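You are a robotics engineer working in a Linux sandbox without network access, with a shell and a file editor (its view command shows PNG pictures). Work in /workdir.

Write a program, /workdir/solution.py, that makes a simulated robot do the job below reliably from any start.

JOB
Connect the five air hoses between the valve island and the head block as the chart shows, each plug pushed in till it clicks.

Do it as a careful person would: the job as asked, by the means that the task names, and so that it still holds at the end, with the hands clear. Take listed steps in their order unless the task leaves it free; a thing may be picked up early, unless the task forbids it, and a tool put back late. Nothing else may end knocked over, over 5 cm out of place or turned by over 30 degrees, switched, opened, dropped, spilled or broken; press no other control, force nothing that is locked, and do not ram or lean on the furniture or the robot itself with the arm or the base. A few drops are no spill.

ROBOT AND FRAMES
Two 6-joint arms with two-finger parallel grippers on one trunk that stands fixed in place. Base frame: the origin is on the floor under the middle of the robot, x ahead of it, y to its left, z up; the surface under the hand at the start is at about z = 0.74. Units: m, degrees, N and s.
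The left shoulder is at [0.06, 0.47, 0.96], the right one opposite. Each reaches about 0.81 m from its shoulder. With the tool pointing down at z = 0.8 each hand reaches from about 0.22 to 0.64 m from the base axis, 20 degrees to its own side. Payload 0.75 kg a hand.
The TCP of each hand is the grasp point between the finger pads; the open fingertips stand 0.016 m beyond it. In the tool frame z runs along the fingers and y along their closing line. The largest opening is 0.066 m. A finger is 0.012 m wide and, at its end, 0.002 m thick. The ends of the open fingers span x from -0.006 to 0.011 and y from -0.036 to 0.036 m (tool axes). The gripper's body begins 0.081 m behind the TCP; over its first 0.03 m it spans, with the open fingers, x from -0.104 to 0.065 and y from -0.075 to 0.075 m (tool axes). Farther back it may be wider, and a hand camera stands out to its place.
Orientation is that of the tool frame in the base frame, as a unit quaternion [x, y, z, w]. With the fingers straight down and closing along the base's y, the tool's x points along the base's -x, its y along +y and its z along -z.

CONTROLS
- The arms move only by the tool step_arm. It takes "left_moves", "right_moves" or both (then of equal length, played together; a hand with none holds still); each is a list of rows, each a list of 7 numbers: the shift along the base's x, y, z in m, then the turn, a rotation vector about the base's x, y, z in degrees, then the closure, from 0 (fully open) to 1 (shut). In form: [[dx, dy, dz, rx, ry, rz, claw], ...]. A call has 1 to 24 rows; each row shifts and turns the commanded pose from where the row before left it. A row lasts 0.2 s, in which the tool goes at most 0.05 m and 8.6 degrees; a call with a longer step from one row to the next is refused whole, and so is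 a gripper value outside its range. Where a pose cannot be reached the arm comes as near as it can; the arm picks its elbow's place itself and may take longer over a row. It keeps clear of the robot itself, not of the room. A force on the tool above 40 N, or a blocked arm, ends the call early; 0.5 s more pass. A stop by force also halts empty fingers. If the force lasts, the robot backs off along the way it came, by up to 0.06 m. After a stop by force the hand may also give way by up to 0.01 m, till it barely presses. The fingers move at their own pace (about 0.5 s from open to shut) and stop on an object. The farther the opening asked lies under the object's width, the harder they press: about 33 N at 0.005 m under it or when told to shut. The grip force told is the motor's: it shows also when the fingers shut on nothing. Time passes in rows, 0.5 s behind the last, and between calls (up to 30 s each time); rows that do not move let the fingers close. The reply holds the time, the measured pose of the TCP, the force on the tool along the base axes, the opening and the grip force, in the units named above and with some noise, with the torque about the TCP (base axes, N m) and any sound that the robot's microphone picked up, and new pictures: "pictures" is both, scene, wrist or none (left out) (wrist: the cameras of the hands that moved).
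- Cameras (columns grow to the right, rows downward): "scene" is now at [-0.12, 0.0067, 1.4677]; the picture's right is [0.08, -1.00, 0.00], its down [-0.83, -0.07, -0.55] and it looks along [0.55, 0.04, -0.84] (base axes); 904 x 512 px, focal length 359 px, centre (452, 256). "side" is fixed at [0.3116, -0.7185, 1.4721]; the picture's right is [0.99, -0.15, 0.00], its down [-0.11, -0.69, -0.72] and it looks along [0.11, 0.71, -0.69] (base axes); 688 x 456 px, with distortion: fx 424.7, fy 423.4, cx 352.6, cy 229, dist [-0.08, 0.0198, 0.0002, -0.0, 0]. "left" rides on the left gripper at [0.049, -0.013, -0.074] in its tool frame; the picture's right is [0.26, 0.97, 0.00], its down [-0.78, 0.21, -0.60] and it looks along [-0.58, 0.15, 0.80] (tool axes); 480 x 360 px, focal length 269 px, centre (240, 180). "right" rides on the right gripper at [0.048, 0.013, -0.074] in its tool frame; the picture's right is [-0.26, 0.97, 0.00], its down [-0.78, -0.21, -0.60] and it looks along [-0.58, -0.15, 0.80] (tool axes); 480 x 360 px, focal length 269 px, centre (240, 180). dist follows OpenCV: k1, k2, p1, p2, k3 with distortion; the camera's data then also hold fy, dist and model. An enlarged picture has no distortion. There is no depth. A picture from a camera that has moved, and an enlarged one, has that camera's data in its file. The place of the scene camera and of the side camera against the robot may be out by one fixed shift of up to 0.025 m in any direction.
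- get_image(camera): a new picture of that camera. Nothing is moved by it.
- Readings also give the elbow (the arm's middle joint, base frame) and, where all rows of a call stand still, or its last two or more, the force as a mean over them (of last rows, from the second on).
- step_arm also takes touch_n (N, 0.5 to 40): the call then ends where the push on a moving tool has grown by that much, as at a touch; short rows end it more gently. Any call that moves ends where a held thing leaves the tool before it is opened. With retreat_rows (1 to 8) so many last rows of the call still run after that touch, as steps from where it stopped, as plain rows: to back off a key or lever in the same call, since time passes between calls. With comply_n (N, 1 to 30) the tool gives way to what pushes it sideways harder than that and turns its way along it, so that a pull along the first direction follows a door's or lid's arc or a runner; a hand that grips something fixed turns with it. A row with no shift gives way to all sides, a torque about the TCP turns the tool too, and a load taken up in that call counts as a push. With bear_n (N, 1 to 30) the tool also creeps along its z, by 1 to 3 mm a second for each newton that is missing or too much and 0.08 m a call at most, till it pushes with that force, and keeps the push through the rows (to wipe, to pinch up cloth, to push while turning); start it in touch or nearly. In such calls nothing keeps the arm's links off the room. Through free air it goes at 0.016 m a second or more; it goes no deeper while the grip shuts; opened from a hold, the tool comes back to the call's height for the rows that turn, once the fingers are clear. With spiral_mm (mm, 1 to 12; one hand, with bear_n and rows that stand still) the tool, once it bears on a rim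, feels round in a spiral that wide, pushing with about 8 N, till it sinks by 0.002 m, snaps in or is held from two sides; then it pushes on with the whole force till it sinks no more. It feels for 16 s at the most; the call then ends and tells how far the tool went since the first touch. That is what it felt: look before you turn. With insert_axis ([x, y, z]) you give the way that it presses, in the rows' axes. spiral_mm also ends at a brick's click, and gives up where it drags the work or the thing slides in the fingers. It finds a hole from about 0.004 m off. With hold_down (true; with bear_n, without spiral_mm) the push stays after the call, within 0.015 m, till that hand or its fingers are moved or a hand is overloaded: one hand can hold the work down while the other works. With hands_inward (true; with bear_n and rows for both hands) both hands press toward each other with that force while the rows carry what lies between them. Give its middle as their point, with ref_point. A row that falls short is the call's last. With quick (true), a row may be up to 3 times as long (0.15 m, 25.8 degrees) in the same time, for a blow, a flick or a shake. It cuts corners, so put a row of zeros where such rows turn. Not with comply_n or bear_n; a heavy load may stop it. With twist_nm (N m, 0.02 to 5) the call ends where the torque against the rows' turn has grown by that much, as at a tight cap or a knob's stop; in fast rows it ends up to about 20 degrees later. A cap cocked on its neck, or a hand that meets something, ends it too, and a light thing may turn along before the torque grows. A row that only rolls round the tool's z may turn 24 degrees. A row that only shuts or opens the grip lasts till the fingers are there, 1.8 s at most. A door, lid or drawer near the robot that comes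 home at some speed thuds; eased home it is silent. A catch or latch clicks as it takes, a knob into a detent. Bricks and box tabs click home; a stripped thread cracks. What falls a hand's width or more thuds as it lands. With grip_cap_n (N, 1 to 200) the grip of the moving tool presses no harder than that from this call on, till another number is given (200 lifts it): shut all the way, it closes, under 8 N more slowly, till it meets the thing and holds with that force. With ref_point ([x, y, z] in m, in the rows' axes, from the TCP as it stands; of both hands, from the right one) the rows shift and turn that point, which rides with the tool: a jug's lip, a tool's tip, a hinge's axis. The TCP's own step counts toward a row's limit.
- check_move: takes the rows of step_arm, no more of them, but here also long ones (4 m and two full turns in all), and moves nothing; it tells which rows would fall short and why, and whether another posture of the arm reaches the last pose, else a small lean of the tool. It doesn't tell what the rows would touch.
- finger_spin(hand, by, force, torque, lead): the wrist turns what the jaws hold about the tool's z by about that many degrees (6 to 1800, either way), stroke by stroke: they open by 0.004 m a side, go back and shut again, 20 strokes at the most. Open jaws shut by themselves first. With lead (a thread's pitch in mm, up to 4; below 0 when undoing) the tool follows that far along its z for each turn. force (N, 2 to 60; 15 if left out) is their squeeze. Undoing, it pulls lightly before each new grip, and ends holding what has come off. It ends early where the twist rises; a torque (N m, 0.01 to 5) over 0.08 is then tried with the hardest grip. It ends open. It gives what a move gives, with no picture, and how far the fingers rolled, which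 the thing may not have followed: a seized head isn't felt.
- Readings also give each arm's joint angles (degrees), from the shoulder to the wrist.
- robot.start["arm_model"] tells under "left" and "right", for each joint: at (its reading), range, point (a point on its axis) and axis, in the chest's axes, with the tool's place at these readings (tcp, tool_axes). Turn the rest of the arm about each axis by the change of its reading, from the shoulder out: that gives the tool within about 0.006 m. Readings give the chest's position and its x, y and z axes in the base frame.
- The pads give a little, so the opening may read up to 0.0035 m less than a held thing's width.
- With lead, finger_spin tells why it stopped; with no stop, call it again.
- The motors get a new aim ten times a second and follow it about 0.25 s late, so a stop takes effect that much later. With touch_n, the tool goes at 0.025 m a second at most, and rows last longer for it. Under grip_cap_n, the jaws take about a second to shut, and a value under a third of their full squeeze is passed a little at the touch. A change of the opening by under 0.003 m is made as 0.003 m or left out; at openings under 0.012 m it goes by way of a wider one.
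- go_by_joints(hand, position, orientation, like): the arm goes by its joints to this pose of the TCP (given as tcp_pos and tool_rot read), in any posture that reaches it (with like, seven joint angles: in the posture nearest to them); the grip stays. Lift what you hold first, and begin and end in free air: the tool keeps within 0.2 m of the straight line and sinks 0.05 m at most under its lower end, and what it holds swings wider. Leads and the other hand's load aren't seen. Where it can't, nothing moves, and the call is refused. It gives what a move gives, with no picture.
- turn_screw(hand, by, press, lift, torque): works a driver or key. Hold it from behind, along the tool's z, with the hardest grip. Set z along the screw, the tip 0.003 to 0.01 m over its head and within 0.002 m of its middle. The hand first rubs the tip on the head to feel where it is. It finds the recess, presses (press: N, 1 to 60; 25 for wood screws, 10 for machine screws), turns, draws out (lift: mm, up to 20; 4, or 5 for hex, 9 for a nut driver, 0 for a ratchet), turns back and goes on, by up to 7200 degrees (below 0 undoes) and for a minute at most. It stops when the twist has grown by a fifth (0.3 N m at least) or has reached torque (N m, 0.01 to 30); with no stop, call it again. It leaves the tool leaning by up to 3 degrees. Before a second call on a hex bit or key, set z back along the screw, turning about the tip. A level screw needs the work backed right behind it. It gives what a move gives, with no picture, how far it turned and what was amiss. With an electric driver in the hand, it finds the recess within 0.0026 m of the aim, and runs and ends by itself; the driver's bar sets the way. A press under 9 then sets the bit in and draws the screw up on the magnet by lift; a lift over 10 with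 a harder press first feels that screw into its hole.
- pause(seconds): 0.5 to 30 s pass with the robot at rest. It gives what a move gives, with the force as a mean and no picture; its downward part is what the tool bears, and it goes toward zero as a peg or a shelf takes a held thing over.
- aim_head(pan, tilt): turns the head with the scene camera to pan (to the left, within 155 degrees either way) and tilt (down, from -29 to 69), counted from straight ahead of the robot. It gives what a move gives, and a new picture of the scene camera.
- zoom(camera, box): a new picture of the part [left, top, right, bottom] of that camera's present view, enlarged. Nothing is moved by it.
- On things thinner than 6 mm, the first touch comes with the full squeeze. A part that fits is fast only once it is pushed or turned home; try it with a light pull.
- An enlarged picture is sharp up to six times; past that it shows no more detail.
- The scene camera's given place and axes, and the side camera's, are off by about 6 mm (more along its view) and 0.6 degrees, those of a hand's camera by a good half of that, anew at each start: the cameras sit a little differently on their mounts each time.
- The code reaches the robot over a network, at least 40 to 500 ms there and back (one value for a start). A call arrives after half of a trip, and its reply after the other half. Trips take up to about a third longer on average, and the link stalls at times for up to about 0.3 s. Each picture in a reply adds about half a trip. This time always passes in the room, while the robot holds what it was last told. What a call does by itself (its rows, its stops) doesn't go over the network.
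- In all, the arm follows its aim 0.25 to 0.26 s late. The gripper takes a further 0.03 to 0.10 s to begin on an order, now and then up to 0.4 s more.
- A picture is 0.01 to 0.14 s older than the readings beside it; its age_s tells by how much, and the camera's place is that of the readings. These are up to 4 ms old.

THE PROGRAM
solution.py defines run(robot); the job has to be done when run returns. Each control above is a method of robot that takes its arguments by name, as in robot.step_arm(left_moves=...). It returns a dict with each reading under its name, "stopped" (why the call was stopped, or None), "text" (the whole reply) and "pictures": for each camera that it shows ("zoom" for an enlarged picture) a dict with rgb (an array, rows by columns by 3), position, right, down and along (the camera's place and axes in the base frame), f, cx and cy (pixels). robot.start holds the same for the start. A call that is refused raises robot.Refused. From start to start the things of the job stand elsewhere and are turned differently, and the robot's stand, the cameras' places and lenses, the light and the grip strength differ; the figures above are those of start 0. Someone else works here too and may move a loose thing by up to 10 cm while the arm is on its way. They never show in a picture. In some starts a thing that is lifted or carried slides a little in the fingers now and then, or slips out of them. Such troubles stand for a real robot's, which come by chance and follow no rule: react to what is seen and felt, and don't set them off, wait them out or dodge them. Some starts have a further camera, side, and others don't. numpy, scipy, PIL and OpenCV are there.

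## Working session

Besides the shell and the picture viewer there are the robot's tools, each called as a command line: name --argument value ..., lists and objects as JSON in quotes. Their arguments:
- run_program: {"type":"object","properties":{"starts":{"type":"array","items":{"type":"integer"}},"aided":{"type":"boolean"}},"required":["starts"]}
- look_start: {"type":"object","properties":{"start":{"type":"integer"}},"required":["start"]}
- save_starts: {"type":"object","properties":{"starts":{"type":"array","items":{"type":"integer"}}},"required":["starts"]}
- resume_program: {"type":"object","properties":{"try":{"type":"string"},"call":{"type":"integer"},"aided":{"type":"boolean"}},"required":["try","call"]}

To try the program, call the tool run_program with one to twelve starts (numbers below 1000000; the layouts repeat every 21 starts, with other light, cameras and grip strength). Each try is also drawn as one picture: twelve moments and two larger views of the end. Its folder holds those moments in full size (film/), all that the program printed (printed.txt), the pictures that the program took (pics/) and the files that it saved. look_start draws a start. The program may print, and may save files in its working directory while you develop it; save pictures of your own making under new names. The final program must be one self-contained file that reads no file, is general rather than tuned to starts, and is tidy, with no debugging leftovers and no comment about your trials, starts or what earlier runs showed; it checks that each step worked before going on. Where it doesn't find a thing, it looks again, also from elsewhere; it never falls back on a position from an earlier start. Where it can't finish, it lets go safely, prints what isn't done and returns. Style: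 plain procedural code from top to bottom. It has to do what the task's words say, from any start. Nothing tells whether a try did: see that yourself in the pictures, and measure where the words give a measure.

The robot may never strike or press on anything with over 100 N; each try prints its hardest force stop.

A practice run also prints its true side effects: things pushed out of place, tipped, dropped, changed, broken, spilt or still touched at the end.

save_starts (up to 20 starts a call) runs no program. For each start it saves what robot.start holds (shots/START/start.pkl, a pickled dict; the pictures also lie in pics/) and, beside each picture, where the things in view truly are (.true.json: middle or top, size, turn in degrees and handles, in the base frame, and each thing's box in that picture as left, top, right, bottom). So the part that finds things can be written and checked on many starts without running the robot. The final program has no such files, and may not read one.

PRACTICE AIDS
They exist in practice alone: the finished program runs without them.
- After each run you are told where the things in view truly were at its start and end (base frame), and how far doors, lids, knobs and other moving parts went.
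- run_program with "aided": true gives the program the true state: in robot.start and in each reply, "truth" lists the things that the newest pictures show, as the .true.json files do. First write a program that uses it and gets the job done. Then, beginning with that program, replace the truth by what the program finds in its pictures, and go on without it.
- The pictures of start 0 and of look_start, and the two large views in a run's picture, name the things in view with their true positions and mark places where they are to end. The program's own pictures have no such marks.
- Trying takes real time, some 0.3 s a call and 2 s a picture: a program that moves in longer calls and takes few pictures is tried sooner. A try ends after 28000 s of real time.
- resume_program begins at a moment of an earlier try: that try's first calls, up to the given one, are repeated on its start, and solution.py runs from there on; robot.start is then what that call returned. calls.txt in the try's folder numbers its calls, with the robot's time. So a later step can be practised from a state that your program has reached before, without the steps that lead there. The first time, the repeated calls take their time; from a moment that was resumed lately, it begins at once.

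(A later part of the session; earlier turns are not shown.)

View /tmp/check148.png

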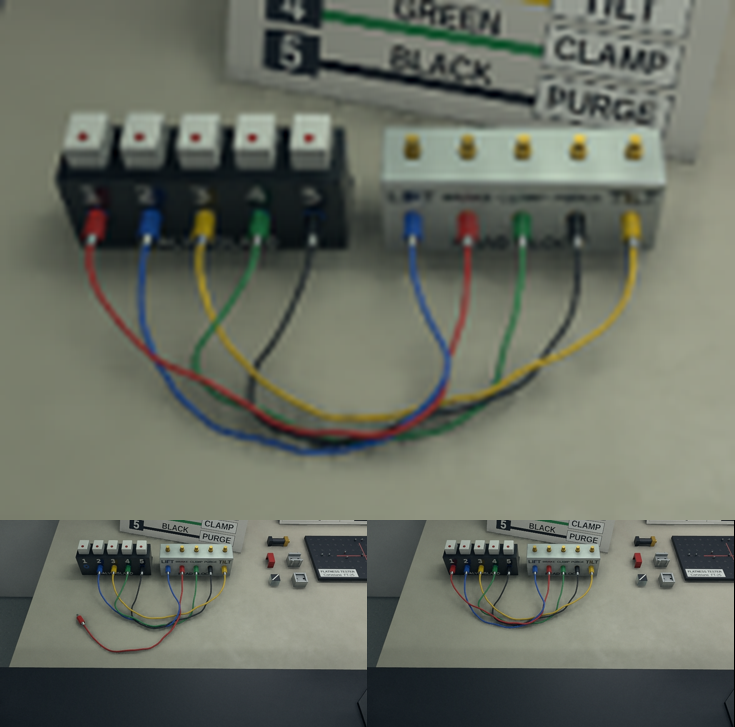

